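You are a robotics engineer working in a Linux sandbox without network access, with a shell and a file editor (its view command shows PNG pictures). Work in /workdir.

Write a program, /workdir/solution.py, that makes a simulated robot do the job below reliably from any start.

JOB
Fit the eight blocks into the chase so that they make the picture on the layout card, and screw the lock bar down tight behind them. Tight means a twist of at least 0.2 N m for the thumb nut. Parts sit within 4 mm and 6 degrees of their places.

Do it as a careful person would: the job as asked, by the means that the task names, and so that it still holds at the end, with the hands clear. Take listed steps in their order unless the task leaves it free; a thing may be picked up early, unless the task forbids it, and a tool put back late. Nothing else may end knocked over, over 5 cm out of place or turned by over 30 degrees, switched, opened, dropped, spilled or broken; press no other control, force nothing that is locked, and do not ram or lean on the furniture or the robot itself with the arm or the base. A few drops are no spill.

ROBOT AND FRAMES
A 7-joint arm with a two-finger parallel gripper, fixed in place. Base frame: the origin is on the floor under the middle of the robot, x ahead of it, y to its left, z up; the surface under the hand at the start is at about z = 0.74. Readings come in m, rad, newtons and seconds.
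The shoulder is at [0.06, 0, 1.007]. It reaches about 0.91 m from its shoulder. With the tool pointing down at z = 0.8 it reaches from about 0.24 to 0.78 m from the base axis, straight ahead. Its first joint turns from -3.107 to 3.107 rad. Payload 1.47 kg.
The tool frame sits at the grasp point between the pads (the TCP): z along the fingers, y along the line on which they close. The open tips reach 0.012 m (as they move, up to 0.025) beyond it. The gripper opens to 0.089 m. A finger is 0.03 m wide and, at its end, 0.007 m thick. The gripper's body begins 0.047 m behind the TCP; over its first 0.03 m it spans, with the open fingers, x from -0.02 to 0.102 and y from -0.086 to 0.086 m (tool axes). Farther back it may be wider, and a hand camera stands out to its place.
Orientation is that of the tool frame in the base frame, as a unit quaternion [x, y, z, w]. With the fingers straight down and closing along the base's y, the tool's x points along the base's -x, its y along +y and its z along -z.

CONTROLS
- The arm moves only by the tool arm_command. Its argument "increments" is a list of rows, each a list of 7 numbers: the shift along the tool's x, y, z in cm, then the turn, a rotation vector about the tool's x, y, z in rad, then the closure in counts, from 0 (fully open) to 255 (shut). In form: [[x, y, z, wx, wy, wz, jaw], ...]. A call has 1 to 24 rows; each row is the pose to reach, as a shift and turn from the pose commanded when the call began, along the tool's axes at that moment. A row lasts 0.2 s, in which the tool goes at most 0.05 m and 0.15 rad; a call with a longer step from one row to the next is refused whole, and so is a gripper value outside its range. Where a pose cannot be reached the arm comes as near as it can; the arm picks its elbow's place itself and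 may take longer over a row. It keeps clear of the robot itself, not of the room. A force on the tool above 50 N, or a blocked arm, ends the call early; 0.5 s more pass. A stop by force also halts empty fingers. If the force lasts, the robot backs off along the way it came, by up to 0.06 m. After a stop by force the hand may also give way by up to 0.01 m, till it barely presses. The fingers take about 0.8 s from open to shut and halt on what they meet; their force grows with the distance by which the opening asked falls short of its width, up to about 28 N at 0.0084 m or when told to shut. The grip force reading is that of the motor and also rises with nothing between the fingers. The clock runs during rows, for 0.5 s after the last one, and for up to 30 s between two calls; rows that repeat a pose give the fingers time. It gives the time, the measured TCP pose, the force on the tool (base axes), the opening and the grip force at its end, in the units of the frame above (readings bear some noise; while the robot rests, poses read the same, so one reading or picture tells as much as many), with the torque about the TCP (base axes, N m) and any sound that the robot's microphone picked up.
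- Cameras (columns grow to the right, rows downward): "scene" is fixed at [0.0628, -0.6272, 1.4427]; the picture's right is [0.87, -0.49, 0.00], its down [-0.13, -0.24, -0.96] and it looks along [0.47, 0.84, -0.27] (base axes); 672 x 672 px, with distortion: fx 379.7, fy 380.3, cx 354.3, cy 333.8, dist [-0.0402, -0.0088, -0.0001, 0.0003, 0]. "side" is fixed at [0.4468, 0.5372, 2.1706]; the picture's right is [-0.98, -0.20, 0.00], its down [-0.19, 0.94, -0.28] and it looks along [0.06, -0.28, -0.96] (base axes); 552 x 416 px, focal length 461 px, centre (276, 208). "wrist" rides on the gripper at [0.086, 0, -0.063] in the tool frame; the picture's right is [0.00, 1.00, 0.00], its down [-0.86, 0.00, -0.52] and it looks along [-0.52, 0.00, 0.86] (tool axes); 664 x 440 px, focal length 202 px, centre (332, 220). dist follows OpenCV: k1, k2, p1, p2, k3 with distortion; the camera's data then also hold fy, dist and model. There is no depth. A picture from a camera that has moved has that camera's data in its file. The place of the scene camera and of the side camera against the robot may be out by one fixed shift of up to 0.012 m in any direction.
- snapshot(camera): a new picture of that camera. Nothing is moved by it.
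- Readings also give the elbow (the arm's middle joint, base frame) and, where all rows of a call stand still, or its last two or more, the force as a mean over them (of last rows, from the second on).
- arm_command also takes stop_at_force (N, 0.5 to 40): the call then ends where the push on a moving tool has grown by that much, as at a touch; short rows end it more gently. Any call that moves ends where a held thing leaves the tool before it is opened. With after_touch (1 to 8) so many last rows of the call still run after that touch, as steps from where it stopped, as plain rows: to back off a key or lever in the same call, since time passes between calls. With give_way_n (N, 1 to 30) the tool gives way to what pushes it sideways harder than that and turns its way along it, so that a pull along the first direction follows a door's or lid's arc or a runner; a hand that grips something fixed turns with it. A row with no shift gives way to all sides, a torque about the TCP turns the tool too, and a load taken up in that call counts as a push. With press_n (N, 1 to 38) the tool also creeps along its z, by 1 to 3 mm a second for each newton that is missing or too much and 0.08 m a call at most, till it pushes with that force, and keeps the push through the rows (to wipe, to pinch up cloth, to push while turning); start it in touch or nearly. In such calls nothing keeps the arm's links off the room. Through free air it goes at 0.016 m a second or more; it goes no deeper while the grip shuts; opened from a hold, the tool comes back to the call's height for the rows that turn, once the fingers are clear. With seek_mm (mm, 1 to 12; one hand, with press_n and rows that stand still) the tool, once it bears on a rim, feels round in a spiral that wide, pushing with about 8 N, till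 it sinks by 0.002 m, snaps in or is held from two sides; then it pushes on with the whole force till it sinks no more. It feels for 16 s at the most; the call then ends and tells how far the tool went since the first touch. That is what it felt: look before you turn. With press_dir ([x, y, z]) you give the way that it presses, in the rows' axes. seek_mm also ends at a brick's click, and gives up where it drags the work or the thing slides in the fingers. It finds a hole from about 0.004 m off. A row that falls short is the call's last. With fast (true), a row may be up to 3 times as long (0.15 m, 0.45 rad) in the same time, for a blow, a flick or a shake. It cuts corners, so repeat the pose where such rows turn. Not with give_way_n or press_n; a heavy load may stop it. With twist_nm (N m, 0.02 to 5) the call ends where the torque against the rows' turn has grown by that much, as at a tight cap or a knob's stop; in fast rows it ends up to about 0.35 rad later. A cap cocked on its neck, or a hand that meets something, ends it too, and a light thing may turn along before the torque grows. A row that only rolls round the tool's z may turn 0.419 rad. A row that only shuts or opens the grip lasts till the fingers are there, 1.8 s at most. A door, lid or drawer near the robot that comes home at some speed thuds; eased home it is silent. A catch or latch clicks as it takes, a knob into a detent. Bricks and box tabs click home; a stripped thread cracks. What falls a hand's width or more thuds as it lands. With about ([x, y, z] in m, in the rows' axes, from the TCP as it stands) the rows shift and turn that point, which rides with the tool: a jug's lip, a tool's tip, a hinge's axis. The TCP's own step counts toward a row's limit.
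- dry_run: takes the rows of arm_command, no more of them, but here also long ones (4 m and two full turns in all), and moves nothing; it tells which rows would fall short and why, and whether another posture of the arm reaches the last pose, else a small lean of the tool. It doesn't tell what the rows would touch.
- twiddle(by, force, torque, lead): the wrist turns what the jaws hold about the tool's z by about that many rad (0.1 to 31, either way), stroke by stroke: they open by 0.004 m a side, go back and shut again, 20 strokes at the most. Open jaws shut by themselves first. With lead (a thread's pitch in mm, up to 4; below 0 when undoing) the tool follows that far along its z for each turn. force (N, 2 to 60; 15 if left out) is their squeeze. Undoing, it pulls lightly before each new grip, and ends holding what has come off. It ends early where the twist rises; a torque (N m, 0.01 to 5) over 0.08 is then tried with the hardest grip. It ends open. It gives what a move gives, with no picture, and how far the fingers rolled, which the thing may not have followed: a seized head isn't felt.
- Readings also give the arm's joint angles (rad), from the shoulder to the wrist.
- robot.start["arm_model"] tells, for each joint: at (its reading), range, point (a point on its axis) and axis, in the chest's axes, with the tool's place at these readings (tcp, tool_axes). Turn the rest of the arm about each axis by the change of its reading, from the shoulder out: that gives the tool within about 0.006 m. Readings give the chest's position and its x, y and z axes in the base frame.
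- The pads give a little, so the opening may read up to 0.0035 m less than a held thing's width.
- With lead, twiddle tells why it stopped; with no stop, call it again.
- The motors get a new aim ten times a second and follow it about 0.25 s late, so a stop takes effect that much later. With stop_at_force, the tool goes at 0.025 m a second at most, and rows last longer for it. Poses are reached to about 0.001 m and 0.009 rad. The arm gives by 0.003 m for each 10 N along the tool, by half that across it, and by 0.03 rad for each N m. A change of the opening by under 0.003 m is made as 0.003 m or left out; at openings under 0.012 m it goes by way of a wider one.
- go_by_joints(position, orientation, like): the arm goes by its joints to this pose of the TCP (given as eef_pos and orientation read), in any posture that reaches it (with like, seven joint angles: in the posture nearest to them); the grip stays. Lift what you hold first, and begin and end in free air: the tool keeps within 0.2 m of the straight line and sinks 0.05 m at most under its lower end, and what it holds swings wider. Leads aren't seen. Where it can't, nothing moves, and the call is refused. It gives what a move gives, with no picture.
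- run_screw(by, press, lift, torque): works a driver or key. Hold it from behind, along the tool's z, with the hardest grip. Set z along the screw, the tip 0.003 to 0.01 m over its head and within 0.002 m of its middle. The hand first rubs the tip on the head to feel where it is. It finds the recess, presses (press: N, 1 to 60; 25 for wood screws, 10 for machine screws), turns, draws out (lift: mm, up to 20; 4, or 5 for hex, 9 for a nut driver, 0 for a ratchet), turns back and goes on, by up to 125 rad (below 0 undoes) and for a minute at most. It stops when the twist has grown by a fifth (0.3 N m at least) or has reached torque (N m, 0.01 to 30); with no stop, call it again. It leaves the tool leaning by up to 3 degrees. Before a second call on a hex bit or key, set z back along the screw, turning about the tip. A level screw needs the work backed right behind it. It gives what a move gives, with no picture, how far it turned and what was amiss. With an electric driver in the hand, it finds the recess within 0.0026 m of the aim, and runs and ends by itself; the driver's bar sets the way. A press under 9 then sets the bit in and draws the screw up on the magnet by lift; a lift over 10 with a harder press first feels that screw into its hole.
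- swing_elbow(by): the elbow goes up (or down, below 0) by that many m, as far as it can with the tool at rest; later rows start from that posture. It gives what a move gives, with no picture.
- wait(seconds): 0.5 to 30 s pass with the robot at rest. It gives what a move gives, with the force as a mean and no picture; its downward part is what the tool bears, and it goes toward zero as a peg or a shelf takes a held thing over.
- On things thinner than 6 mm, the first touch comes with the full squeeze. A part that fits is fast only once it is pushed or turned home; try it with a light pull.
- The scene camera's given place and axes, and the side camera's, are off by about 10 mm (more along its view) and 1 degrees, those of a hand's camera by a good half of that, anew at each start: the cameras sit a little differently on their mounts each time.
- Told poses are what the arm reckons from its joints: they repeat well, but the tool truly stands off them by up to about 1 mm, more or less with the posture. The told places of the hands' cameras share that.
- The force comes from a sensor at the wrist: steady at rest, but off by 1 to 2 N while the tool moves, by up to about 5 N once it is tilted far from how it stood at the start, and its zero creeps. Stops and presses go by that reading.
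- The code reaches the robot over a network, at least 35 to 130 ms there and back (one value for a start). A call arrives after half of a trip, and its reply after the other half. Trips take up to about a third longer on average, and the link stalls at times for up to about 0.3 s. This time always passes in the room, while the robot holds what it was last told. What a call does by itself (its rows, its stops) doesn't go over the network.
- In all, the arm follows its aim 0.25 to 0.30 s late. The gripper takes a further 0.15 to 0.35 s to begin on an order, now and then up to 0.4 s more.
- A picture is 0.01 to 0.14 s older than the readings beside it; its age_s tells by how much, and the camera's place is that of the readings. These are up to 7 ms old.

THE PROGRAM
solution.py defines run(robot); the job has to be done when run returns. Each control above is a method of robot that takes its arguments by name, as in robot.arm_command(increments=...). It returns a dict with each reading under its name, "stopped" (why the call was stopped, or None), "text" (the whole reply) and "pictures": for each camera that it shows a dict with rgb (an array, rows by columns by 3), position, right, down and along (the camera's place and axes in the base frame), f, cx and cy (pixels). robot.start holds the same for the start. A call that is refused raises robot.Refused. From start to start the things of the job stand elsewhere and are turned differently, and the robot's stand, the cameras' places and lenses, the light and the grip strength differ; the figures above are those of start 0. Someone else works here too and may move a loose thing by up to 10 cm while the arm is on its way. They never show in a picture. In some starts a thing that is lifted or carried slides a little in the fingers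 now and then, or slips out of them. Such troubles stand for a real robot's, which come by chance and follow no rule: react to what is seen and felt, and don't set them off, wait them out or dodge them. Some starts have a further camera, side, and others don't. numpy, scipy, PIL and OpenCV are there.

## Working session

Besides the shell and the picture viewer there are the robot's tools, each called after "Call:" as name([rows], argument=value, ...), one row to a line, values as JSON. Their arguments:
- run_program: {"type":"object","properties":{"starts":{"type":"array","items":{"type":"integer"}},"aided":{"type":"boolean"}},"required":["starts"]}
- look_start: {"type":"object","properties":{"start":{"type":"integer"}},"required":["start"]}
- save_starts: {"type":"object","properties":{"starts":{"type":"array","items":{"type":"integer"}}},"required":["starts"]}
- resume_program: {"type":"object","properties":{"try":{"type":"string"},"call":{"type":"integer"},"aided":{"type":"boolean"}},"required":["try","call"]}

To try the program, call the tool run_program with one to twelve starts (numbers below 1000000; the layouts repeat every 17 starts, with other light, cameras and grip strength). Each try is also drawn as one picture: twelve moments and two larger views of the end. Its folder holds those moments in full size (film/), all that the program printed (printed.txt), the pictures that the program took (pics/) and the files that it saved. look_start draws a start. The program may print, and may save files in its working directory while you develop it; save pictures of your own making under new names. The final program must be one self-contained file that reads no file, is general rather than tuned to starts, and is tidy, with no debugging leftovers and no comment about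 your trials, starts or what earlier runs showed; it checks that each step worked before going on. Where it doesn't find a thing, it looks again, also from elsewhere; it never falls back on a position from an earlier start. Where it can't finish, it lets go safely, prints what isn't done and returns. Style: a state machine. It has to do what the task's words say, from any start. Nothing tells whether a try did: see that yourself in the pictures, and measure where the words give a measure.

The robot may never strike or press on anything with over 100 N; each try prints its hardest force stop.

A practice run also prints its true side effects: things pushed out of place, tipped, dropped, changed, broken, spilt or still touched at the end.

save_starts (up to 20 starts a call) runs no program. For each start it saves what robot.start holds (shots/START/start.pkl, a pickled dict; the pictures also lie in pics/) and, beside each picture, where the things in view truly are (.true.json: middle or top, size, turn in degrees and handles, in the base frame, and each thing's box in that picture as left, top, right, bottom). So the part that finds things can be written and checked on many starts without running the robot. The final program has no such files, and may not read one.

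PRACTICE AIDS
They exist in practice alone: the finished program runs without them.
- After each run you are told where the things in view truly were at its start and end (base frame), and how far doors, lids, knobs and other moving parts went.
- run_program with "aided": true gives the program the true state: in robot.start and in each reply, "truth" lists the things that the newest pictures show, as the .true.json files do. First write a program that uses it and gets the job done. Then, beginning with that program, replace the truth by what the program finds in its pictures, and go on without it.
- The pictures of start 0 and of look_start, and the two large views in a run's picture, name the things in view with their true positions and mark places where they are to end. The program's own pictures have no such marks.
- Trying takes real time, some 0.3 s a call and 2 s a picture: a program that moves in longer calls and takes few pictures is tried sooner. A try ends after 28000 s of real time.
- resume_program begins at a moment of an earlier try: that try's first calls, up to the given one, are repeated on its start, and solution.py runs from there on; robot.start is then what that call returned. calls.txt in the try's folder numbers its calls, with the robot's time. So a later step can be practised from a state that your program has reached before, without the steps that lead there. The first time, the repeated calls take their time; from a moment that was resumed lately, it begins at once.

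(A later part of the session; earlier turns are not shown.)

```bash
cd /workdir && cat src/50_arm.py src/60_plan.py
```

```text
# --------------------------------------------------------------------------- the arm

class Chain:
    """The arm's kinematics, for postures that keep the elbow over the line to the hand."""

    def __init__(self, start):
        model = start["arm_model"]
        chest = rigid(np.array(start["chest axes"]).T, start["chest position"])
        self.at = np.array(model["at"])
        self.range = np.array(model["range"])
        self.points = carry(chest, model["point"])
        self.axes = np.array(model["axis"]) @ chest[:3, :3].T
        self.axes /= np.linalg.norm(self.axes, axis=1, keepdims=True)
        axes = Rotation.from_matrix(np.array(model["tool_axes"]).T).as_matrix()
        self.tool = chest @ rigid(axes, model["tcp"])
        self.shoulder = self.points[1]

    def polar(self, pose):
        """A tool pose as distance, bearing, height, twist of the wrist and two angles of lean."""
        x, y = pose[:2, 3] - self.shoulder[:2]
        upright = shift(yaw=-np.arctan2(y, x)) @ pose @ DOWN
        lean = np.cross([0, 0, 1], upright[:3, 2]) / np.sinc(tilt_of(upright) / np.pi)
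        twist = yaw_of(nudge([0, 0, 0, *-lean]) @ upright)
        return np.array([np.hypot(x, y), np.arctan2(y, x), pose[2, 3], twist, *lean[:2]])

    def posed(self, polar):
        distance, bearing, height, twist, *lean = polar
        return (shift(*self.shoulder[:2], 0, bearing) @ nudge([distance, 0, height, *lean, 0])
                @ shift(yaw=twist) @ DOWN)

    def sweep(self, start, goal):
        """Poses, a row apart, on the way round the shoulder between two polar poses."""
        way = np.abs(goal - start)
        length = np.linalg.norm([way[0], way[1] * max(start[0], goal[0]), way[2]])
        turn = abs((goal - start)[[1, 3]].sum()) + np.linalg.norm(way[4:]) + 0.5 * way[1]
        count = int(max(length / 0.03, turn / 0.12)) + 1
        return [self.posed(start + (goal - start) * (row + 1) / count) for row in range(count)]

    def forward(self, joints):
        """The tool pose and the point and axis of each joint."""
        turns = Rotation.from_rotvec(self.axes * (joints - self.at)[:, None]).as_matrix()
        link, points, axes = np.eye(4), [], []
        for turn, point, axis in zip(turns, self.points, self.axes):
            points.append(link[:3, :3] @ point + link[:3, 3])
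            axes.append(link[:3, :3] @ axis)
            link = link @ rigid(turn, point - turn @ point)
        return link @ self.tool, np.array(points), np.array(axes)

    def solve(self, pose):
        """Joint angles that reach a pose well inside their ranges, or None."""
        _, bearing, _, twist, _, _ = self.polar(pose)
        joints = np.array([bearing, 0.3, 0, 1.9, 0, 0.95, -twist])
        for _ in range(25):
            tool, points, axes = self.forward(joints)
            turn = cv2.Rodrigues(pose[:3, :3] @ tool[:3, :3].T)[0].ravel()
            error = np.r_[pose[:3, 3] - tool[:3, 3], 0.3 * turn]
            if np.abs(error).max() < 1e-4:
                joints[6] = wrap(joints[6])
                room = np.minimum(joints - self.range[:, 0], self.range[:, 1] - joints)
                return joints if room.min() > 0.1 and room[6] > 0.3 and joints[3] > 0.72 else None
            slopes = np.vstack([np.cross(axes, tool[:3, 3] - points).T, 0.3 * axes.T])
            slopes[:, 2] = 0
            step = slopes.T @ np.linalg.solve(slopes @ slopes.T + 1e-5 * np.eye(6), error)
            joints = joints + step * min(1, 0.4 / np.abs(step).max())
        return None


JAW_GAPS = np.array([0, 7.9, 16.1, 22.8, 32.9, 43.9, 54.0, 67.9, 78.0, 88.8]) * MM
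JAW_COUNTS = np.array([255, 230, 210, 190, 160, 130, 100, 60, 30, 0])


class Arm:
    """Moves in base-frame poses, on top of the robot's relative rows."""

    def __init__(self, robot):
        self.robot = robot
        self.chain = Chain(robot.start)
        self.note(robot.start)
        self.aim = self.tool
        self.camera = carry(inverse(self.tool), robot.start["pictures"]["wrist"]["position"])
        self.jaw = int(np.interp(self.gap, JAW_GAPS, JAW_COUNTS))

    def note(self, reply):
        self.reply = reply
        self.tool = rigid(Rotation.from_quat(reply["orientation"]).as_matrix(), reply["eef_pos"])
        self.gap = reply["finger_gap"]
        self.joints = np.array(reply["joint angles"])
        self.force = np.array(reply["force"])

    def follow(self, poses, **options):
        """Go through poses, a row each. Tells whether the last one was reached."""
        for first in range(0, len(poses), 24):
            batch = np.array([self.aim] + list(poses[first:first + 24]))
            rows = [np.r_[six_of(inverse(self.aim) @ pose) * [100, 100, 100, 1, 1, 1]].tolist()
                    + [self.jaw] for pose in batch[1:]]
            self.note(self.robot.arm_command(increments=rows, **options))
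            if self.reply["stopped"]:
                self.aim = self.tool
                return False
            self.aim = between(batch[-1], self.tool, 0.2)
        return True

    def line(self, goal, step=0.02, **options):
        way = six_of(inverse(self.aim) @ goal)
        count = int(max(np.linalg.norm(way[:3]) / step, np.linalg.norm(way[3:]) / 0.12)) + 1
        return self.follow([between(self.aim, goal, (row + 1) / count) for row in range(count)],
                           **options)

    def feel(self, goal, force=3.0, step=2 * MM):
        """Move slowly toward a goal. Tells whether something was met on the way."""
        return not self.line(goal, step, stop_at_force=force)

    def settle(self, goal, tolerance=0.45 * MM):
        """Go to a goal in free air and trim away what the motors' steps leave over."""
        self.line(goal, 0.01)
        for _ in range(5):
            miss = six_of(inverse(self.tool) @ goal)
            if np.abs(miss * [1, 1, 0.6, 0.06, 0.06, 0.08]).max() < tolerance:
                return
            aim = self.aim @ nudge(0.7 * miss)
            self.follow([aim])
            self.aim = aim

    def open_to(self, gap):
        self.jaw = int(round(np.interp(gap, JAW_GAPS, JAW_COUNTS)))
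        self.work_fingers()

    def work_fingers(self):
        self.note(self.robot.arm_command(increments=[[0, 0, 0, 0, 0, 0, self.jaw]]))

    def jump(self, goal):
        """Go by the joints to a goal in free air, ending with the elbow up."""
        joints = self.chain.solve(goal)
        self.note(self.robot.go_by_joints(
            position=goal[:3, 3].tolist(), like=joints.tolist(),
            orientation=Rotation.from_matrix(goal[:3, :3]).as_quat().tolist()))
        self.aim = self.tool if self.reply["stopped"] else goal
        return not self.reply["stopped"]

    def snapshot(self, eye):
        """A view of the hand camera, taken once the arm is at rest."""
        for _ in range(3):
            view = View(self.robot.snapshot(camera="wrist")["pictures"]["wrist"],
                        self.tool, self.gap, eye)
            if np.linalg.norm(view.told[:3, 3] - carry(self.tool, self.camera)) < 0.4 * MM:
                break
            self.note(self.robot.wait(seconds=0.5))
        return view


# --------------------------------------------------------------------------- planning

CARRY_HEIGHT = 45 * MM
FINGER_ROOM = 2.5 * MM
RELEASE = 7 * MM
SET_BACK = 14 * MM
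LEANS = (0.0, -0.2, 0.2, -0.35, 0.35, -0.5, 0.5)


def body_points(boxes, spacing=0.013):
    return np.vstack([box_edges(box, spacing) for box in boxes])


class Planner:
    """Chooses grips, spots and ways that the arm reaches and that touch nothing."""

    def __init__(self, world, chain):
        self.world, self.chain = world, chain

    def lifted(self, part_pose):
        return at_height(part_pose, self.world.table + CARRY_HEIGHT)

    def workable(self, part, pose, grip, opening):
        """Whether the hand can come down on a part at a pose and work its fingers there."""
        tool, above = pose @ grip.tool, self.lifted(pose) @ grip.tool
        return (abs(self.chain.polar(tool)[3]) < 2.7
                and all(self.world.room(tool, gap, [part]) > FINGER_ROOM
                        for gap in (opening, (opening + grip.width) / 2, grip.width))
                and self.chain.solve(tool) is not None and self.chain.solve(above) is not None)

    def goal(self, part, grip):
        return self.world.chase @ shift(y=grip.set_back) @ part.home

    def fitting_grips(self, part):
        """The grips with which a part can be put in its place, the best first."""
        grips = grips_of(part)
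        if part.kind == "block":
            grips += [replace(grip, set_back=SET_BACK, cost=grip.cost + 0.02) for grip in grips]
        grips = [grip for grip in grips
                 if self.workable(part, self.goal(part, grip), grip, grip.width + RELEASE)]
        return sorted(grips, key=lambda grip: grip.cost)

    def pick(self, part, pose, grips):
        """The best of some grips that can be taken on a part at a pose, with its opening."""
        def effort(grip):
            return grip.cost + 2 * MM * abs(self.chain.polar(pose @ grip.tool)[3]) ** 1.5

        for spare in (14 * MM, 8 * MM):
            for grip in sorted(grips, key=effort):
                opening = min(grip.width + spare, FULL_GAP)
                if self.workable(part, pose, grip, opening):
                    return replace(grip, opening=opening)
        return None

    def free_spot(self, part, grip, near):
        """A pose on the open table where a held part can be put down and taken up anew."""
        world = self.world
        grips = grips_of(part) if part.kind == "nut" else self.fitting_grips(part) or grips_of(part)
        size = np.abs(part.boxes[:, :2]).max()
        spots = sorted(world.chase[:2, 3] + lattice((-0.5, 0.5), (-0.5, 0.5), 0.02),
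                       key=lambda spot: np.linalg.norm(spot - near[:2, 3]))
        bodies = world.part_bodies(part) + [(world.chase, PLATE_BOXES)]
        for spot in spots:
            distance, bearing = self.chain.polar(shift(*spot) @ DOWN)[:2]
            point = np.array([[*spot, world.table]])
            if (0.33 < distance < 0.62 and world.on_table(spot, size + 0.04)
                    and all(footprint_distance(carry(inverse(pose), point), boxes) > size + 0.035
                            for pose, boxes in bodies)
                    and box_distance(carry(inverse(world.card_body()[0]), point),
                                     CARD_BOXES).min() > size + 0.05):
                for twist in (0, 0.8, -0.8, 1.6, -1.6):
                    pose = shift(*point[0], bearing + twist - yaw_of(grip.tool))
                    if (self.workable(part, pose, grip, grip.width + RELEASE)
                            and self.pick(part, pose, grips)):
                        return pose
        raise Trouble(f"no free spot for the {part.name}")

    def route(self, start, goal, gap, held=None, cargo=None):
        """Poses from a start to a goal; where the card is in the way they pass near the robot."""
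        def room(pose):
            return self.world.room(pose, gap, [held], cargo)

        need = min(0.012, room(start) - 2 * MM, room(goal) - 2 * MM)
        first, last = self.chain.polar(start), self.chain.polar(goal)
        ways = [[first, last]]
        for distance in (0.55, 0.48, 0.41, 0.34):
            inner = [np.r_[min(distance, end[0]), end[1:]] for end in (first, last)]
            ways.append([first, *inner, last])
        for way in ways:
            poses = [pose for leg in zip(way, way[1:]) for pose in self.chain.sweep(*leg)]
            if all(room(pose) > need for pose in poses):
                return poses
        raise Trouble("no clear way for the hand")

    def entry(self, part, set_back):
        """The offset from its place at which a block passes its neighbours with most room."""
        world = self.world
        offsets = lattice((-3 * MM, 3 * MM), (set_back, set_back + 5 * MM), 0.25 * MM)
        own = np.unique(body_points(part.boxes)[:, :2], axis=0) + part.home[:2, 3]
        room = np.full(len(offsets), 2.5 * MM)
        for other in world.parts:
            if other.fitted:
                local = inverse(other.pose) @ world.chase
                points = (offsets[:, None] + own).reshape(-1, 2) @ local[:2, :2].T + local[:2, 3]
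                room = np.minimum(room, footprint_distance(points, other.boxes)
                                  .reshape(len(offsets), -1).min(1))
        wanted = np.array([0, set_back + 2.5 * MM])
        return offsets[np.argmax(room - 0.1 * np.abs(offsets - wanted).sum(1))]

    def pusher(self, part):
        """The tool pose with the shut fingers just behind a block in the chase."""
        world = self.world
        back = part.boxes[:, 1, 1].max()
        row = part.boxes[part.boxes[:, 1, 1] > back - MM][:, 0]
        places = np.arange(row.min() + 4 * MM, row.max() - 4 * MM, 2 * MM)
        for place in sorted(places, key=lambda x: abs(x - part.boxes[:, 0].mean())):
            point = carry(inverse(world.chase) @ part.pose, [place, back + 10 * MM, 0])
            for yaw in (0, np.pi):
                tool = world.chase @ tips_at([*point[:2], 12.5 * MM], yaw, 0.0)
                if world.room(tool, 0.0, [part]) > FINGER_ROOM and self.chain.solve(tool) is not None:
                    return tool
        raise Trouble(f"no room to push the {part.name}")
```

```bash
cd /workdir && cat src/70_job.py dev/debug.py dev/lib.py dev/mk.sh
```

```text
# --------------------------------------------------------------------------- the job

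SURVEY_HEIGHT = 1.07


class Job:
    """The state machine: each state is a method that returns the next one."""

    def __init__(self, robot):
        self.arm = Arm(robot)
        self.chain = self.arm.chain
        self.world = World()
        self.planner = Planner(self.world, self.chain)
        self.part = None
        self.grip = None
        self.aside = False
        self.hold = None
        self.searches = 0

    def run(self):
        state, troubles = self.locate, 0
        while state is not None:
            try:
                state = state()
            except (Trouble, self.arm.robot.Refused) as trouble:
                troubles += 1
                print(f"Trouble: {trouble}")
                state = self.recover if troubles < 30 else None

    # Moving and looking

    def look(self):
        return self.arm.snapshot(self.world.eye)

    def holding(self):
        return self.hold is not None and abs(self.arm.gap - self.grip.width) < 5 * MM

    def check_hold(self):
        if self.hold is not None and not self.holding():
            raise Trouble(f"the {self.part.name} slipped out of the fingers")

    def go(self, poses):
        arrived = self.arm.follow(poses + poses[-1:])
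        self.check_hold()
        if not arrived:
            raise Trouble(f"the arm was stopped: {self.arm.reply['stopped']}")

    def travel(self, goal):
        held = cargo = None
        if self.hold is not None:
            held, cargo = self.part, carry(self.hold, body_points(self.part.boxes))
        self.go(self.planner.route(self.arm.aim, goal, self.arm.gap, held, cargo))

    def feel(self, goal, force=3.0):
        met = self.arm.feel(goal, force)
        self.check_hold()
        return met

    def rise(self):
        """Go straight up till the finger tips, and what they hold, pass over everything."""
        lowest = carry(self.arm.tool, hand_points(round(self.arm.gap / MM)))[:, 2].min()
        if self.hold is not None:
            lowest = (self.arm.tool @ self.hold)[2, 3]
        short = self.world.table + CARRY_HEIGHT - lowest
        if short > 3 * MM:
            self.arm.line(raised(self.arm.aim, short), 0.008)
            self.check_hold()

    def station(self, bearing, distance=0.5, height=SURVEY_HEIGHT):
        return self.chain.posed([distance, bearing, height, 0, 0, -0.45])

    def chase_bearing(self):
        return self.chain.polar(self.world.chase @ DOWN)[1]

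    # States

    def locate(self):
        """Find the chase and the card from high up."""
        arm, world, views = self.arm, self.world, []
        arm.line(at_height(arm.aim, max(arm.aim[2, 3], SURVEY_HEIGHT + 0.02)))
        first = self.chain.polar(arm.aim)[1]
        arm.jump(self.station(first, 0.42, SURVEY_HEIGHT + 0.02))

        def view_from(bearing):
            self.go(self.chain.sweep(self.chain.polar(arm.aim),
                                     self.chain.polar(self.station(bearing, 0.46))))
            views.append(self.look())

        for turn in (0, 0.5, -0.5, -1.0, 1.0, 1.5, -1.5):
            view_from(first + turn)
            world.eye.balance(views[0])
            world.find_chase(views, arm.tool[:2, 3])
            if world.chase is not None:
                break
        else:
            raise Trouble("the chase was not found")
        for turn in (-0.55, 0.55, 0):
            view_from(self.chase_bearing() + turn)
        world.eye.balance(views[-1])
        world.calibrate(views, 0.2 * MM)
        world.find_card(views)
        if world.card is None:
            raise Trouble("the layout card was not found")
        self.overview = views
        return self.calibrate

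    def calibrate(self):
        """See the chase from several sides, to learn how the camera sits on the hand."""
        world, views = self.world, list(self.overview)
        for point, yaw, lean in (((0, 0.03, 0.09), np.pi / 2, -0.45), ((0, 0.04, 0.05), np.pi / 2, 0),
                                 ((-0.01, 0.07, 0.05), 0, 0), ((0.05, 0.07, 0.07), 0, -0.45),
                                 ((0.01, 0.07, 0.05), np.pi, 0),
                                 ((-0.05, 0.07, 0.07), np.pi, -0.45)):
            tool = world.chase @ tips_at(point, yaw, FULL_GAP, lean)
            if world.room(tool, FULL_GAP) > 0.01 and self.chain.solve(tool) is not None:
                self.travel(tool)
                views.append(self.look())
        if not (world.calibrate(views, 3 * MM) and world.calibrate(views, 3 * MM)):
            raise Trouble("the views of the chase disagree")
        world.find_card(self.overview)
        world.search(world.parts, self.overview, world.chase[:2, 3], 0.65, 1.25)
        return self.choose

    def survey(self):
        """Look over the table for the parts whose places are not known."""
        world = self.world
        self.searches += 1
        distance, height = ((0.46, SURVEY_HEIGHT), (0.4, 0.95), (0.58, 1.0))[self.searches % 3]
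        views = []
        for turn in (0, 0.5, 1.0, -0.5, -1.0):
            tool = self.station(self.chase_bearing() + turn, distance, height)
            if world.room(tool, self.arm.gap) > 0.015:
                self.travel(tool)
                views.append(self.look())
                lost = [part for part in world.loose() if part.pose is None]
                world.search(lost, views, world.chase[:2, 3], 0.65, 1.25)
                if self.part.pose is not None:
                    break
        return self.choose

    def choose(self):
        """Take the next part, and a grip that fits it or at least moves it to a better spot."""
        world, planner = self.world, self.planner
        if not world.loose():
            return self.finish
        self.part = part = world.loose()[0]
        if part.pose is None:
            return self.survey
        if part.kind == "nut":
            self.grip = planner.pick(part, part.pose, grips_of(part))
        else:
            self.grip = planner.pick(part, part.pose, planner.fitting_grips(part))
        self.aside = self.grip is None
        if self.aside:
            near = [other for other in world.loose()
                    if other.pose is not None and apart(other.pose, part.pose) < 0.12]
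            for self.part in sorted(near, key=lambda other: apart(other.pose, part.pose)):
                self.grip = planner.pick(self.part, self.part.pose, grips_of(self.part, LEANS))
                if self.grip is not None:
                    break
            else:
                raise Trouble(f"the fingers cannot get at the {part.name}")
        return self.approach

    def approach(self):
        """Hover over the part and see that it, and the room around it, are as planned."""
        part, planned = self.part, self.part.pose
        self.travel(self.planner.lifted(planned) @ self.grip.tool)
        self.arm.open_to(self.grip.opening)
        if part not in self.world.observe(self.look()):
            part.pose = None
            return self.choose
        if part.kind == "nut":
            part.pose = shift(*part.pose[:3, 3], yaw_of(planned))
        if (apart(part.pose, planned) > 0.01 or abs(wrap(yaw_of(part.pose) - yaw_of(planned))) > 0.2
                or not self.planner.workable(part, part.pose, self.grip, self.grip.opening)):
            return self.choose
        return self.grasp

    def grasp(self):
        arm, world, part, grip = self.arm, self.world, self.part, self.grip
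        tool = part.pose @ grip.tool
        arm.line(at_height(tool, arm.aim[2, 3]))
        if arm.feel(tool, 4.0, 4 * MM):
            raise Trouble(f"the fingers met something on the way down to the {part.name}")
        arm.settle(tool, 0.7 * MM)
        fit = world.trace_part(self.look(), part, part.pose, 2 * MM)
        if fit.agreement < 0.6 or apart(fit.pose, part.pose) > 2.5 * MM:
            raise Trouble(f"the {part.name} has been moved")
        arm.open_to(0)
        if abs(arm.gap - grip.width) > 3 * MM:
            raise Trouble(f"the fingers did not shut on the {part.name}")
        fit = world.trace_part(self.look(), part, fit.pose, 2 * MM)
        part.pose = fit.pose
        self.hold = inverse(arm.tool) @ fit.pose
        self.rise()
        return self.set_aside if self.aside else self.bring

    def see_hold(self, view):
        """Measure how the held part sits in the fingers; it can slide and swing between them."""
        part, before = self.part, self.hold
        pivot = shift(z=tip_reach(self.grip.width) - 5 * MM)
        bodies = self.world.surroundings(part)

        def fit_from(start, reaches):
            return fit_marks(view, lambda x: view.tool @ pivot @ nudge(x) @ inverse(pivot) @ start,
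                             (5 * MM, 0.1 * MM, 5 * MM, 0.003, 0.1, 0.003), part.marks, reaches,
                             **bodies)

        fit = fit_from(before, (2, 1.5))
        if fit.agreement < 0.8:
            fits = [fit_from(pivot @ nudge([x, 0, z, 0, swing, 0]) @ inverse(pivot) @ before,
                             (6, 3, 1.5, 1.5))
                    for x in (0, -4 * MM, 4 * MM) for z in (0, 4 * MM) for swing in (0, -0.15, 0.15)]
            fit = max(fits + [fit], key=lambda one: one.agreement)
        if fit.agreement < 0.6:
            return False
        self.hold = inverse(view.tool) @ fit.pose
        part.pose = fit.pose
        return True

    def bring(self):
        """Carry the part over its place and measure it there, together with the chase."""
        world, part = self.world, self.part
        if part.kind == "nut":
            self.hold = self.hold @ shift(yaw=yaw_of(inverse(self.hold)) - self.nut_side())
        self.travel(self.planner.lifted(self.planner.goal(part, self.grip)) @ inverse(self.hold))
        view = self.look()
        if not self.see_hold(view):
            return self.set_aside
        world.observe(view, part)
        self.grip = replace(self.grip, tool=inverse(self.hold))
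        if tilt_of(self.grip.tool @ DOWN) > 0.1:
            return self.set_aside
        return {"block": self.seat_block, "bar": self.seat_bar, "nut": self.start_nut}[part.kind]

    def nut_side(self):
        return 0.0 if self.part.home[0, 3] > 0 else np.pi

    def held_at(self, x, y, z):
        """The tool pose that has the held part at an offset from its place in the chase."""
        return self.world.chase @ shift(x, y, z) @ self.part.home @ inverse(self.hold)

    def held_offset(self):
        return (inverse(self.world.chase @ self.part.home) @ self.arm.tool @ self.hold)[:3, 3]

    def slide(self, way, force):
        """Move along the chase's axes till something is met."""
        return self.feel(shift(*self.world.chase[:3, :3] @ way) @ self.arm.aim, force)

    def seat_block(self):
        arm, part, back = self.arm, self.part, self.grip.set_back
        x, y = self.planner.entry(part, back)
        side = 1 if part.home[0, 3] > 0 else -1
        arm.settle(self.held_at(x, y, RELIEF_TOP + 2 * MM))
        if self.feel(self.held_at(x, y, WALL_TOP + 3 * MM)):
            raise Trouble(f"the {part.name} caught on a neighbour")
        if abs(part.home[0, 3] + part.boxes[:, 0]).max() > INNER - 2 * MM:
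            x = -0.3 * side * MM
        self.feel(self.held_at(x, y, WALL_TOP + 3 * MM), 6.0)
        if self.feel(self.held_at(x, y, 2 * MM), 5.0):
            raise Trouble(f"the {part.name} caught on the chase")
        if not back:
            self.slide([0, -y - 4 * MM, 0], 5.0)
            self.slide([0, MM, 0], 5.0)
        self.slide([side * 4 * MM, 0, 0], 4.0)
        if not back:
            self.slide([0, -3 * MM, 0], 5.0)
        self.slide([0, 0, -4 * MM], 4.0)
        self.let_go()
        return self.inspect

    def let_go(self):
        self.part.pose = shift(*(self.arm.tool @ self.hold)[:3, 3], yaw_of(self.arm.tool @ self.hold))
        self.hold = None
        self.arm.open_to(self.grip.width + RELEASE)
        self.rise()

    def offset_of(self, part):
        return six_of(inverse(self.world.chase @ part.home) @ part.pose)

    def inspect(self):
        """See whether the part lies in its place."""
        part = self.part
        self.arm.open_to(FULL_GAP)
        if part not in self.world.observe(self.look()):
            raise Trouble(f"the {part.name} is not where it was put")
        x, y, _, _, _, turn = self.offset_of(part)
        if abs(x) < 2.5 * MM and abs(y) < 1.2 * MM + 2 * MM * (y < 0) and abs(turn) < 0.05:
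            part.fitted = True
            return self.choose
        if part.kind == "block" and abs(x) < 4 * MM and 0 < y < 0.02 and abs(turn) < 0.12:
            return self.push_home
        raise Trouble(f"the {part.name} lies beside its place")

    def push_home(self):
        arm, part = self.arm, self.part
        tool = self.planner.pusher(part)
        arm.open_to(0)
        self.travel(raised(tool, 0.025))
        arm.settle(raised(tool, 0.013))
        if self.feel(tool):
            raise Trouble(f"the fingers met something behind the {part.name}")
        self.slide([0, -self.offset_of(part)[1] - 8 * MM, 0], 7.0)
        self.slide([0, 2 * MM, 0], 7.0)
        part.pose = self.world.chase @ part.home
        self.rise()
        arm.line(shift(*(part.pose - arm.aim)[:2, 3]) @ arm.aim)
        return self.inspect

    def seat_bar(self):
        self.arm.settle(self.held_at(0, 0, STUD_TOP + 1.5 * MM), 0.35 * MM)
        self.feel(self.held_at(0, 0, -3 * MM), 8.0)
        if self.held_offset()[2] > 2 * MM:
            raise Trouble("the lock bar caught on the way down")
        self.let_go()
        return self.inspect

    def start_nut(self):
        return None

    def set_aside(self):
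        """Put the held part down on a free spot of the table."""
        arm, part = self.arm, self.part
        self.grip = replace(self.grip, tool=inverse(self.hold))
        spot = self.planner.free_spot(part, self.grip, arm.tool)
        self.travel(self.planner.lifted(spot) @ self.grip.tool)
        view = self.look()
        self.see_hold(view)
        self.world.observe(view, part)
        tool = spot @ inverse(self.hold)
        arm.line(raised(tool, 0.03))
        self.feel(raised(tool, -4 * MM), 4.0)
        self.let_go()
        return self.choose

    def recover(self):
        """Get clear and look at how things lie now."""
        if self.holding():
            self.rise()
            return self.bring
        if self.hold is not None:
            self.hold, self.part.pose = None, None
        if self.arm.gap < self.grip.width + 3 * MM:
            self.arm.open_to(self.grip.width + RELEASE)
        self.rise()
        self.arm.line(raised(self.arm.aim, 0.02))
        self.arm.open_to(FULL_GAP)
        self.world.observe(self.look())
        return self.choose

    def finish(self):
        return None


def run(robot):
    Job(robot).run()


# ---- development only
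import pickle as _pk, time as _tm, traceback as _tb
np.set_printoptions(suppress=True, linewidth=200, precision=1)
_LOG = []; _S = dict(job=None, truth=None, calls=0, state='')
def _mm(pose): return np.round(six_of(pose) * [1e3, 1e3, 1e3, 57.3, 57.3, 57.3], 1)
class _Spy:
    def __init__(s, r): s._r = r
    def __getattr__(s, n):
        a = getattr(s._r, n)
        if n in ('start', 'Refused'): return a
        def f(*x, **k):
            o = a(*x, **k); _S['calls'] += 1
            if n == 'snapshot': _S['truth'] = o.get('truth'); _S['pic'] = dict(o['pictures']['wrist'])
            j = _S['job']
            if n not in ('snapshot',) and (o.get('stopped') or any(q in k for q in ('stop_at_force', 'press_n', 'twist_nm', 'torque'))):
                where = ''
                if j.world.chase is not None and j.part is not None:
                    T = rigid(Rotation.from_quat(o['orientation']).as_matrix(), o['eef_pos'])
                    where = _mm(inverse(j.world.chase @ j.part.home) @ T @ (j.hold if j.hold is not None else DOWN))
                    F = np.array(o['force']) @ j.world.chase[:3, :3]
                    st = (o.get('stopped') or '')
                    print(f"    #{_S['calls']} {n[:4]} {where} F{F} gap {o['finger_gap']*1e3:.1f}", 'TOUCH' if 'changed by as much' in st else st[:150])
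            return o
        return f
_look = Job.look
def look(s):
    v = _look(s); w = s.world
    _LOG.append(dict(tag=_S['state'], pic=_S['pic'], p=v.tool[:3, 3], R=v.tool[:3, :3], gap=s.arm.gap, q=s.arm.joints, truth=_S['truth'], call=_S['calls'],
                     mount=w.eye.mount, gains=w.eye.gains, chase=w.chase, card=w.card, table=w.table, hold=s.hold, part=s.part and s.part.name, width=s.grip and s.grip.width,
                     poses=[(p.pose, p.fitted) for p in w.parts]))
    return v
Job.look = look
_see = Job.see_hold
def see_hold(s, view):
    h = s.hold; ok = _see(s, view); print('    hold', ok, 'change', _mm(inverse(h) @ s.hold)); return ok
Job.see_hold = see_hold
def _wrap(name):
    f = getattr(Job, name)
    def g(s):
        _S['state'] = name
        if name not in ('choose',): print(f"[{s.arm.reply['clock']:.0f}s #{_S['calls']} v{len(_LOG)}] {name} {s.part.name if s.part else ''}", (f'w{s.grip.width*1e3:.0f} back{s.grip.set_back*1e3:.0f} aside{int(s.aside)} {_mm(s.grip.tool@DOWN)}' if name == 'grasp' else ''), (f'q {np.round(s.arm.joints,1)}' if name in('grasp','seat_block') else ''))
        r = f(s)
        if name == 'calibrate': print('    mount', _mm(s.world.eye.mount), 'table %.4f' % s.world.table, 'card', _mm(inverse(s.world.chase) @ s.world.card), 'missing', [p.name for p in s.world.parts if p.pose is None])
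        if name == 'inspect' and s.part.pose is not None: print('    offset', _mm(inverse(s.world.chase @ s.part.home) @ s.part.pose))
        return r
    setattr(Job, name, g)
for _n in 'locate calibrate survey choose approach grasp bring seat_block seat_bar start_nut screw_nut inspect push_home set_aside recover finish give_up right_part'.split():
    if hasattr(Job, _n): _wrap(_n)
def run(robot):
    job = Job(_Spy(robot)); _S['job'] = job; t0 = _tm.process_time()
    try: job.run()
    except Exception: print('CRASH', _tb.format_exc())
    finally:
        w = job.world
        print('cpu', round(_tm.process_time() - t0), 'views', len(_LOG))
        if w.chase is not None: print('CHASE', *np.round([*w.chase[:3, 3], yaw_of(w.chase)], 5).tolist())
        _pk.dump(_LOG, open('log.pkl', 'wb'))
import glob,pickle,sys,os,time
exec(compile(''.join(open(f).read() for f in sorted(glob.glob('/workdir/src/*.py'))),'/workdir/build.py','exec'))
open('/workdir/build.py','w').write(''.join(open(f).read() for f in sorted(glob.glob('/workdir/src/*.py'))))
np.set_printoptions(suppress=True,linewidth=180,precision=3)
def old_views(run,eye):
    L=pickle.load(open(f'/workdir/runs/{run}/log.pkl','rb'));out=[]
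    for l in L:
        v=View(l['pic'],rigid(l['R'],l['p']),l['gap'],eye);v.tag=l['tag'];v.truth=l['truth'];v.q=l['q'];out.append(v)
    return out
def eye1():
    e=Eye();g=pickle.load(open('/workdir/dev/g1.pkl','rb'));e.mount=nudge([g['c%d'%i] for i in range(6)]);return e
def grid(ims,cols):
    ims=list(ims)
    while len(ims)%cols: ims.append(ims[0]*0)
    return np.vstack([np.hstack(ims[i:i+cols]) for i in range(0,len(ims),cols)])
def save(name,rgb): cv2.imwrite('/workdir/view/'+name,np.uint8(np.clip(rgb,0,255))[:,:,::-1])
def truth_pose(t):
    p=shift(*t['centre'][:2],t['foot_top_z'][0],np.radians(t['yaw']))
    return p@shift(0,0.005) if t['name']=='lock bar' else p
def all_truth(V):
    T={}
    for v in V:
        for t in v.truth: T[(t['name'],round(t['centre'][0],2),round(t['centre'][1],2))]=t
    return list(T.values())
RUNS=[os.path.basename(r) for r in sorted(glob.glob('/workdir/runs/00[78]_*'))]
def crop(v,P,half=40,s=5,fit=None):
    c=np.round(v.project(np.array([P]))[0]);M=np.float32([[s,0,-(c[0]-half)*s],[0,s,-(c[1]-half)*s]])
    im=cv2.warpAffine(v.raw,M,(2*half*s,2*half*s),flags=cv2.INTER_CUBIC)
    if fit is not None and len(fit.trace.points):
        t=fit.trace;m=t.misses(fit.pose)
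        for u,p,mm in zip(t.pixels,v.project(carry(fit.pose,t.points)),m):
            cv2.circle(im,tuple(np.int32((u-c+half)*s)),1,(0,255,0) if abs(mm)<.8 else (255,0,0),-1)
            if abs(mm)>=.8: cv2.circle(im,tuple(np.int32((p-c+half)*s)),1,(255,255,255),-1)
        cv2.putText(im,f'{fit.agreement:.2f}',(4,16),0,.6,(255,255,255),2)
    return im
cd /workdir; cat src/*.py dev/debug.py $1 > solution.py; python3 -c "import solution"
```

View /workdir/start0/pics/000_scene.png

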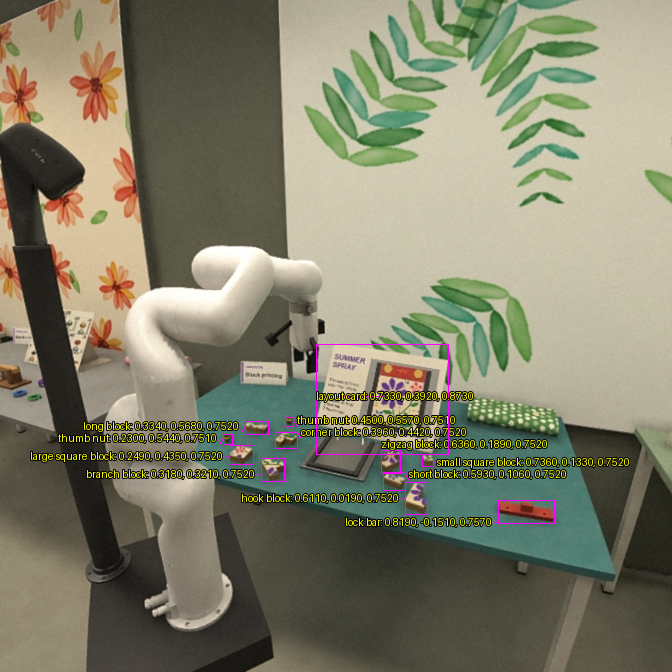

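View /workdir/start0/pics/000_wrist.png

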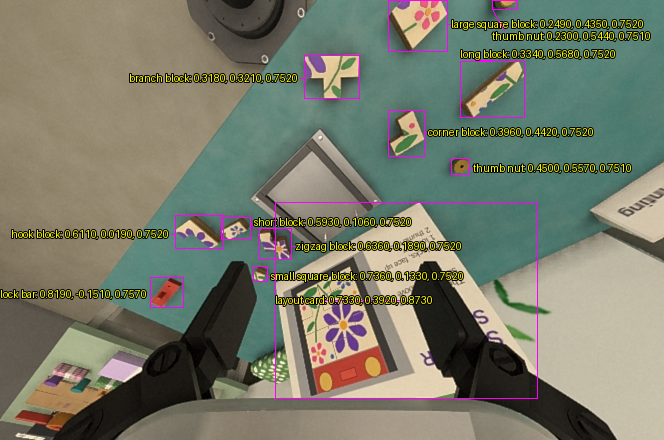

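View /workdir/start0/pics/000_side.png

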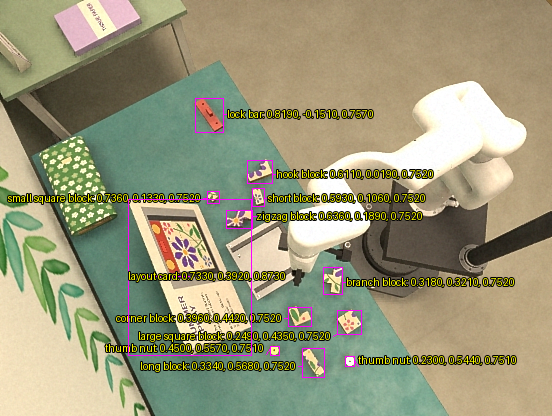

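```bash
cd /workdir && cat dev/t3.py; python3 -c "
import pickle,glob,numpy as np
np.set_printoptions(precision=3,suppress=True)
for f in sorted(glob.glob('dev/cal_*.pkl')):
    d=pickle.load(open(f,'rb')); print(f, type(d), len(d))
print(d)
"; ls shots shots/1 shots/1/pics; cat shots/1/pics/*wrist*.true.json | head -c 3000
```

```text
from lib import *
import lib
lib.DEBUG=lambda *a:0
ims=[]
w=World();w.eye=eye1();g=pickle.load(open('g1.pkl','rb'));w.chase=shift(g['x'],g['y'],g['z0'],g['yaw']);w.card=shift(.75,.082,.74,np.radians(-106))@shift(0,-.0965)
V=old_views('004_start1',w.eye);w.eye.balance(V[0])
for v in V[12:29]+old_views('006_start1',w.eye):
    p=[p for p in w.parts if p.name.replace('left ','') in v.tag][0]
    t=min([t for t in v.truth if t['name'] in p.name],key=lambda t:np.linalg.norm(t['centre'][:2]-v.tool[:2,3]))
    p0=truth_pose(t)@shift(.002,-.001,0,.03)
    if 'held' in v.tag: f=fit_marks(v,lambda x:p0@nudge(x),[.005]*3+[.1]*3,p.marks,(6,3,1.5,1.5),**w.surroundings(p))
    else: f=w.trace_part(v,p,p0,4*MM)
    wrong=[w.trace_part(v,p,f.pose@shift(yaw=k*np.pi/2),3*MM).agreement for k in (1,2,3)]
    m=f.trace.misses(f.pose)
    if p.kind=='nut' or 'held' in v.tag: print(v.tag,(six_of(inverse(truth_pose(t))@f.pose)*1000).round(1),round(f.agreement,2),np.round(wrong,2),[np.round(np.median(m[k]),2) for k in (f.trace.rim&(f.trace.points[:,2]>0),f.trace.rim&(f.trace.points[:,2]==0),~f.trace.rim) if k.any()])
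    else: print(v.tag[:6],round(f.agreement,2),round(max(wrong),2),end=' | ')
    if p.kind!='block' or 'held' in v.tag: ims.append(crop(v,carry(f.pose,[0,0,.012]),40 if p.kind=='nut' else 100,3.5 if p.kind=='nut' else 1.4,f)) if False else ims.append(cv2.resize(crop(v,carry(f.pose,[0,0,.012]),40 if p.kind=='nut' else 100,4 if p.kind=='nut' else 2,f),(320,320)))
save('a.png',grid(ims[::2]+ims[-1:]+[ims[12]],5))
dev/cal_17.pkl <class 'tuple'> 4
dev/cal_19.pkl <class 'tuple'> 4
dev/cal_20.pkl <class 'tuple'> 4
dev/cal_22.pkl <class 'tuple'> 4
dev/cal_23.pkl <class 'tuple'> 4
dev/cal_24.pkl <class 'tuple'> 4
dev/cal_25.pkl <class 'tuple'> 4
dev/cal_26.pkl <class 'tuple'> 4
dev/cal_28.pkl <class 'tuple'> 4
dev/cal_29.pkl <class 'tuple'> 4
dev/cal_30.pkl <class 'tuple'> 4
dev/cal_31.pkl <class 'tuple'> 4
dev/cal_32.pkl <class 'tuple'> 4
(array([[ 1.   ,  0.001, -0.   ,  0.001],
       [-0.001,  1.   ,  0.   , -0.003],
       [ 0.   , -0.   ,  1.   , -0.009],
       [ 0.   ,  0.   ,  0.   ,  1.   ]]), array([0.673, 0.732, 0.723], dtype=float32), array([[ 0.767,  0.642,  0.   ,  0.324],
       [-0.642,  0.767,  0.   ,  0.306],
       [ 0.   ,  0.   ,  1.   ,  0.75 ],
       [ 0.   ,  0.   ,  0.   ,  1.   ]]), array([[ 0.88 ,  0.475,  0.   ,  0.499],
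       [-0.475,  0.88 , -0.   ,  0.473],
       [ 0.   , -0.   ,  1.   ,  0.74 ],
       [ 0.   ,  0.   ,  0.   ,  1.   ]]))
shots:
0
1
10
11
12
13
14
15
16
2
3
4
5
6
7
8
9

shots/1:
pics
start.pkl

shots/1/pics:
000_scene.json
000_scene.png
000_scene.true.json
000_side.json
000_side.png
000_side.true.json
000_wrist.json
000_wrist.png
000_wrist.true.json
{"time_s": 0.0, "things": [{"name": "hook block", "centre": [0.398, -0.296, 0.752], "size": [0.078, 0.052, 0.024], "yaw": 63.0, "tilt": 0, "foot_top_z": [0.74, 0.763], "box": [0, 84, 69, 125]}, {"name": "large square block", "centre": [0.311, 0.391, 0.752], "size": [0.052, 0.052, 0.024], "yaw": 50.0, "tilt": 0, "foot_top_z": [0.74, 0.763], "box": [430, 5, 489, 73]}, {"name": "zigzag block", "centre": [0.509, -0.122, 0.752], "size": [0.078, 0.052, 0.024], "yaw": -30.0, "tilt": 0, "foot_top_z": [0.74, 0.763], "box": [146, 150, 183, 199]}, {"name": "branch block", "centre": [0.29, 0.179, 0.752], "size": [0.078, 0.052, 0.024], "yaw": -107.0, "tilt": 0, "foot_top_z": [0.74, 0.763], "box": [279, 0, 337, 57]}, {"name": "long block", "centre": [0.431, 0.35, 0.752], "size": [0.078, 0.026, 0.024], "yaw": -164.0, "tilt": 0, "foot_top_z": [0.74, 0.763], "box": [402, 105, 424, 157]}, {"name": "corner block", "centre": [0.425, 0.246, 0.752], "size": [0.052, 0.052, 0.024], "yaw": 12.0, "tilt": 0, "foot_top_z": [0.74, 0.763], "box": [337, 112, 371, 147]}, {"name": "short block", "centre": [0.407, -0.167, 0.752], "size": [0.052, 0.026, 0.024], "yaw": 172.0, "tilt": 0, "foot_top_z": [0.74, 0.763], "box": [92, 100, 132, 136]}, {"name": "small square block", "centre": [0.592, -0.233, 0.752], "size": [0.026, 0.026, 0.024], "yaw": 138.0, "tilt": 0, "foot_top_z": [0.74, 0.763], "box": [119, 203, 143, 222]}, {"name": "lock bar", "centre": [0.53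, -0.41, 0.757], "size": [0.128, 0.034, 0.034], "yaw": 139.0, "tilt": 0, "foot_top_z": [0.74, 0.774], "box": [7, 156, 49, 212]}, {"name": "thumb nut", "centre": [0.354, 0.487, 0.751], "size": [0.026, 0.026, 0.023], "yaw": 145.0, "tilt": 0, "foot_top_z": [0.74, 0.763], "box": [501, 66, 527, 88]}, {"name": "thumb nut", "centre": [0.532, 0.48, 0.751], "size": [0.026, 0.026, 0.023], "yaw": 77.0, "tilt": 0, "foot_top_z": [0.74, 0.763], "box": [460, 180, 478, 194]}, {"name": "layout card", "centre": [0.75, 0.082, 0.873], "size": [0.42, 0.193, 0.265], "yaw": -106.0, "tilt": 0, "foot_top_z": [0.74, 1.005], "box": [106, 214, 374, 411]}]}
```

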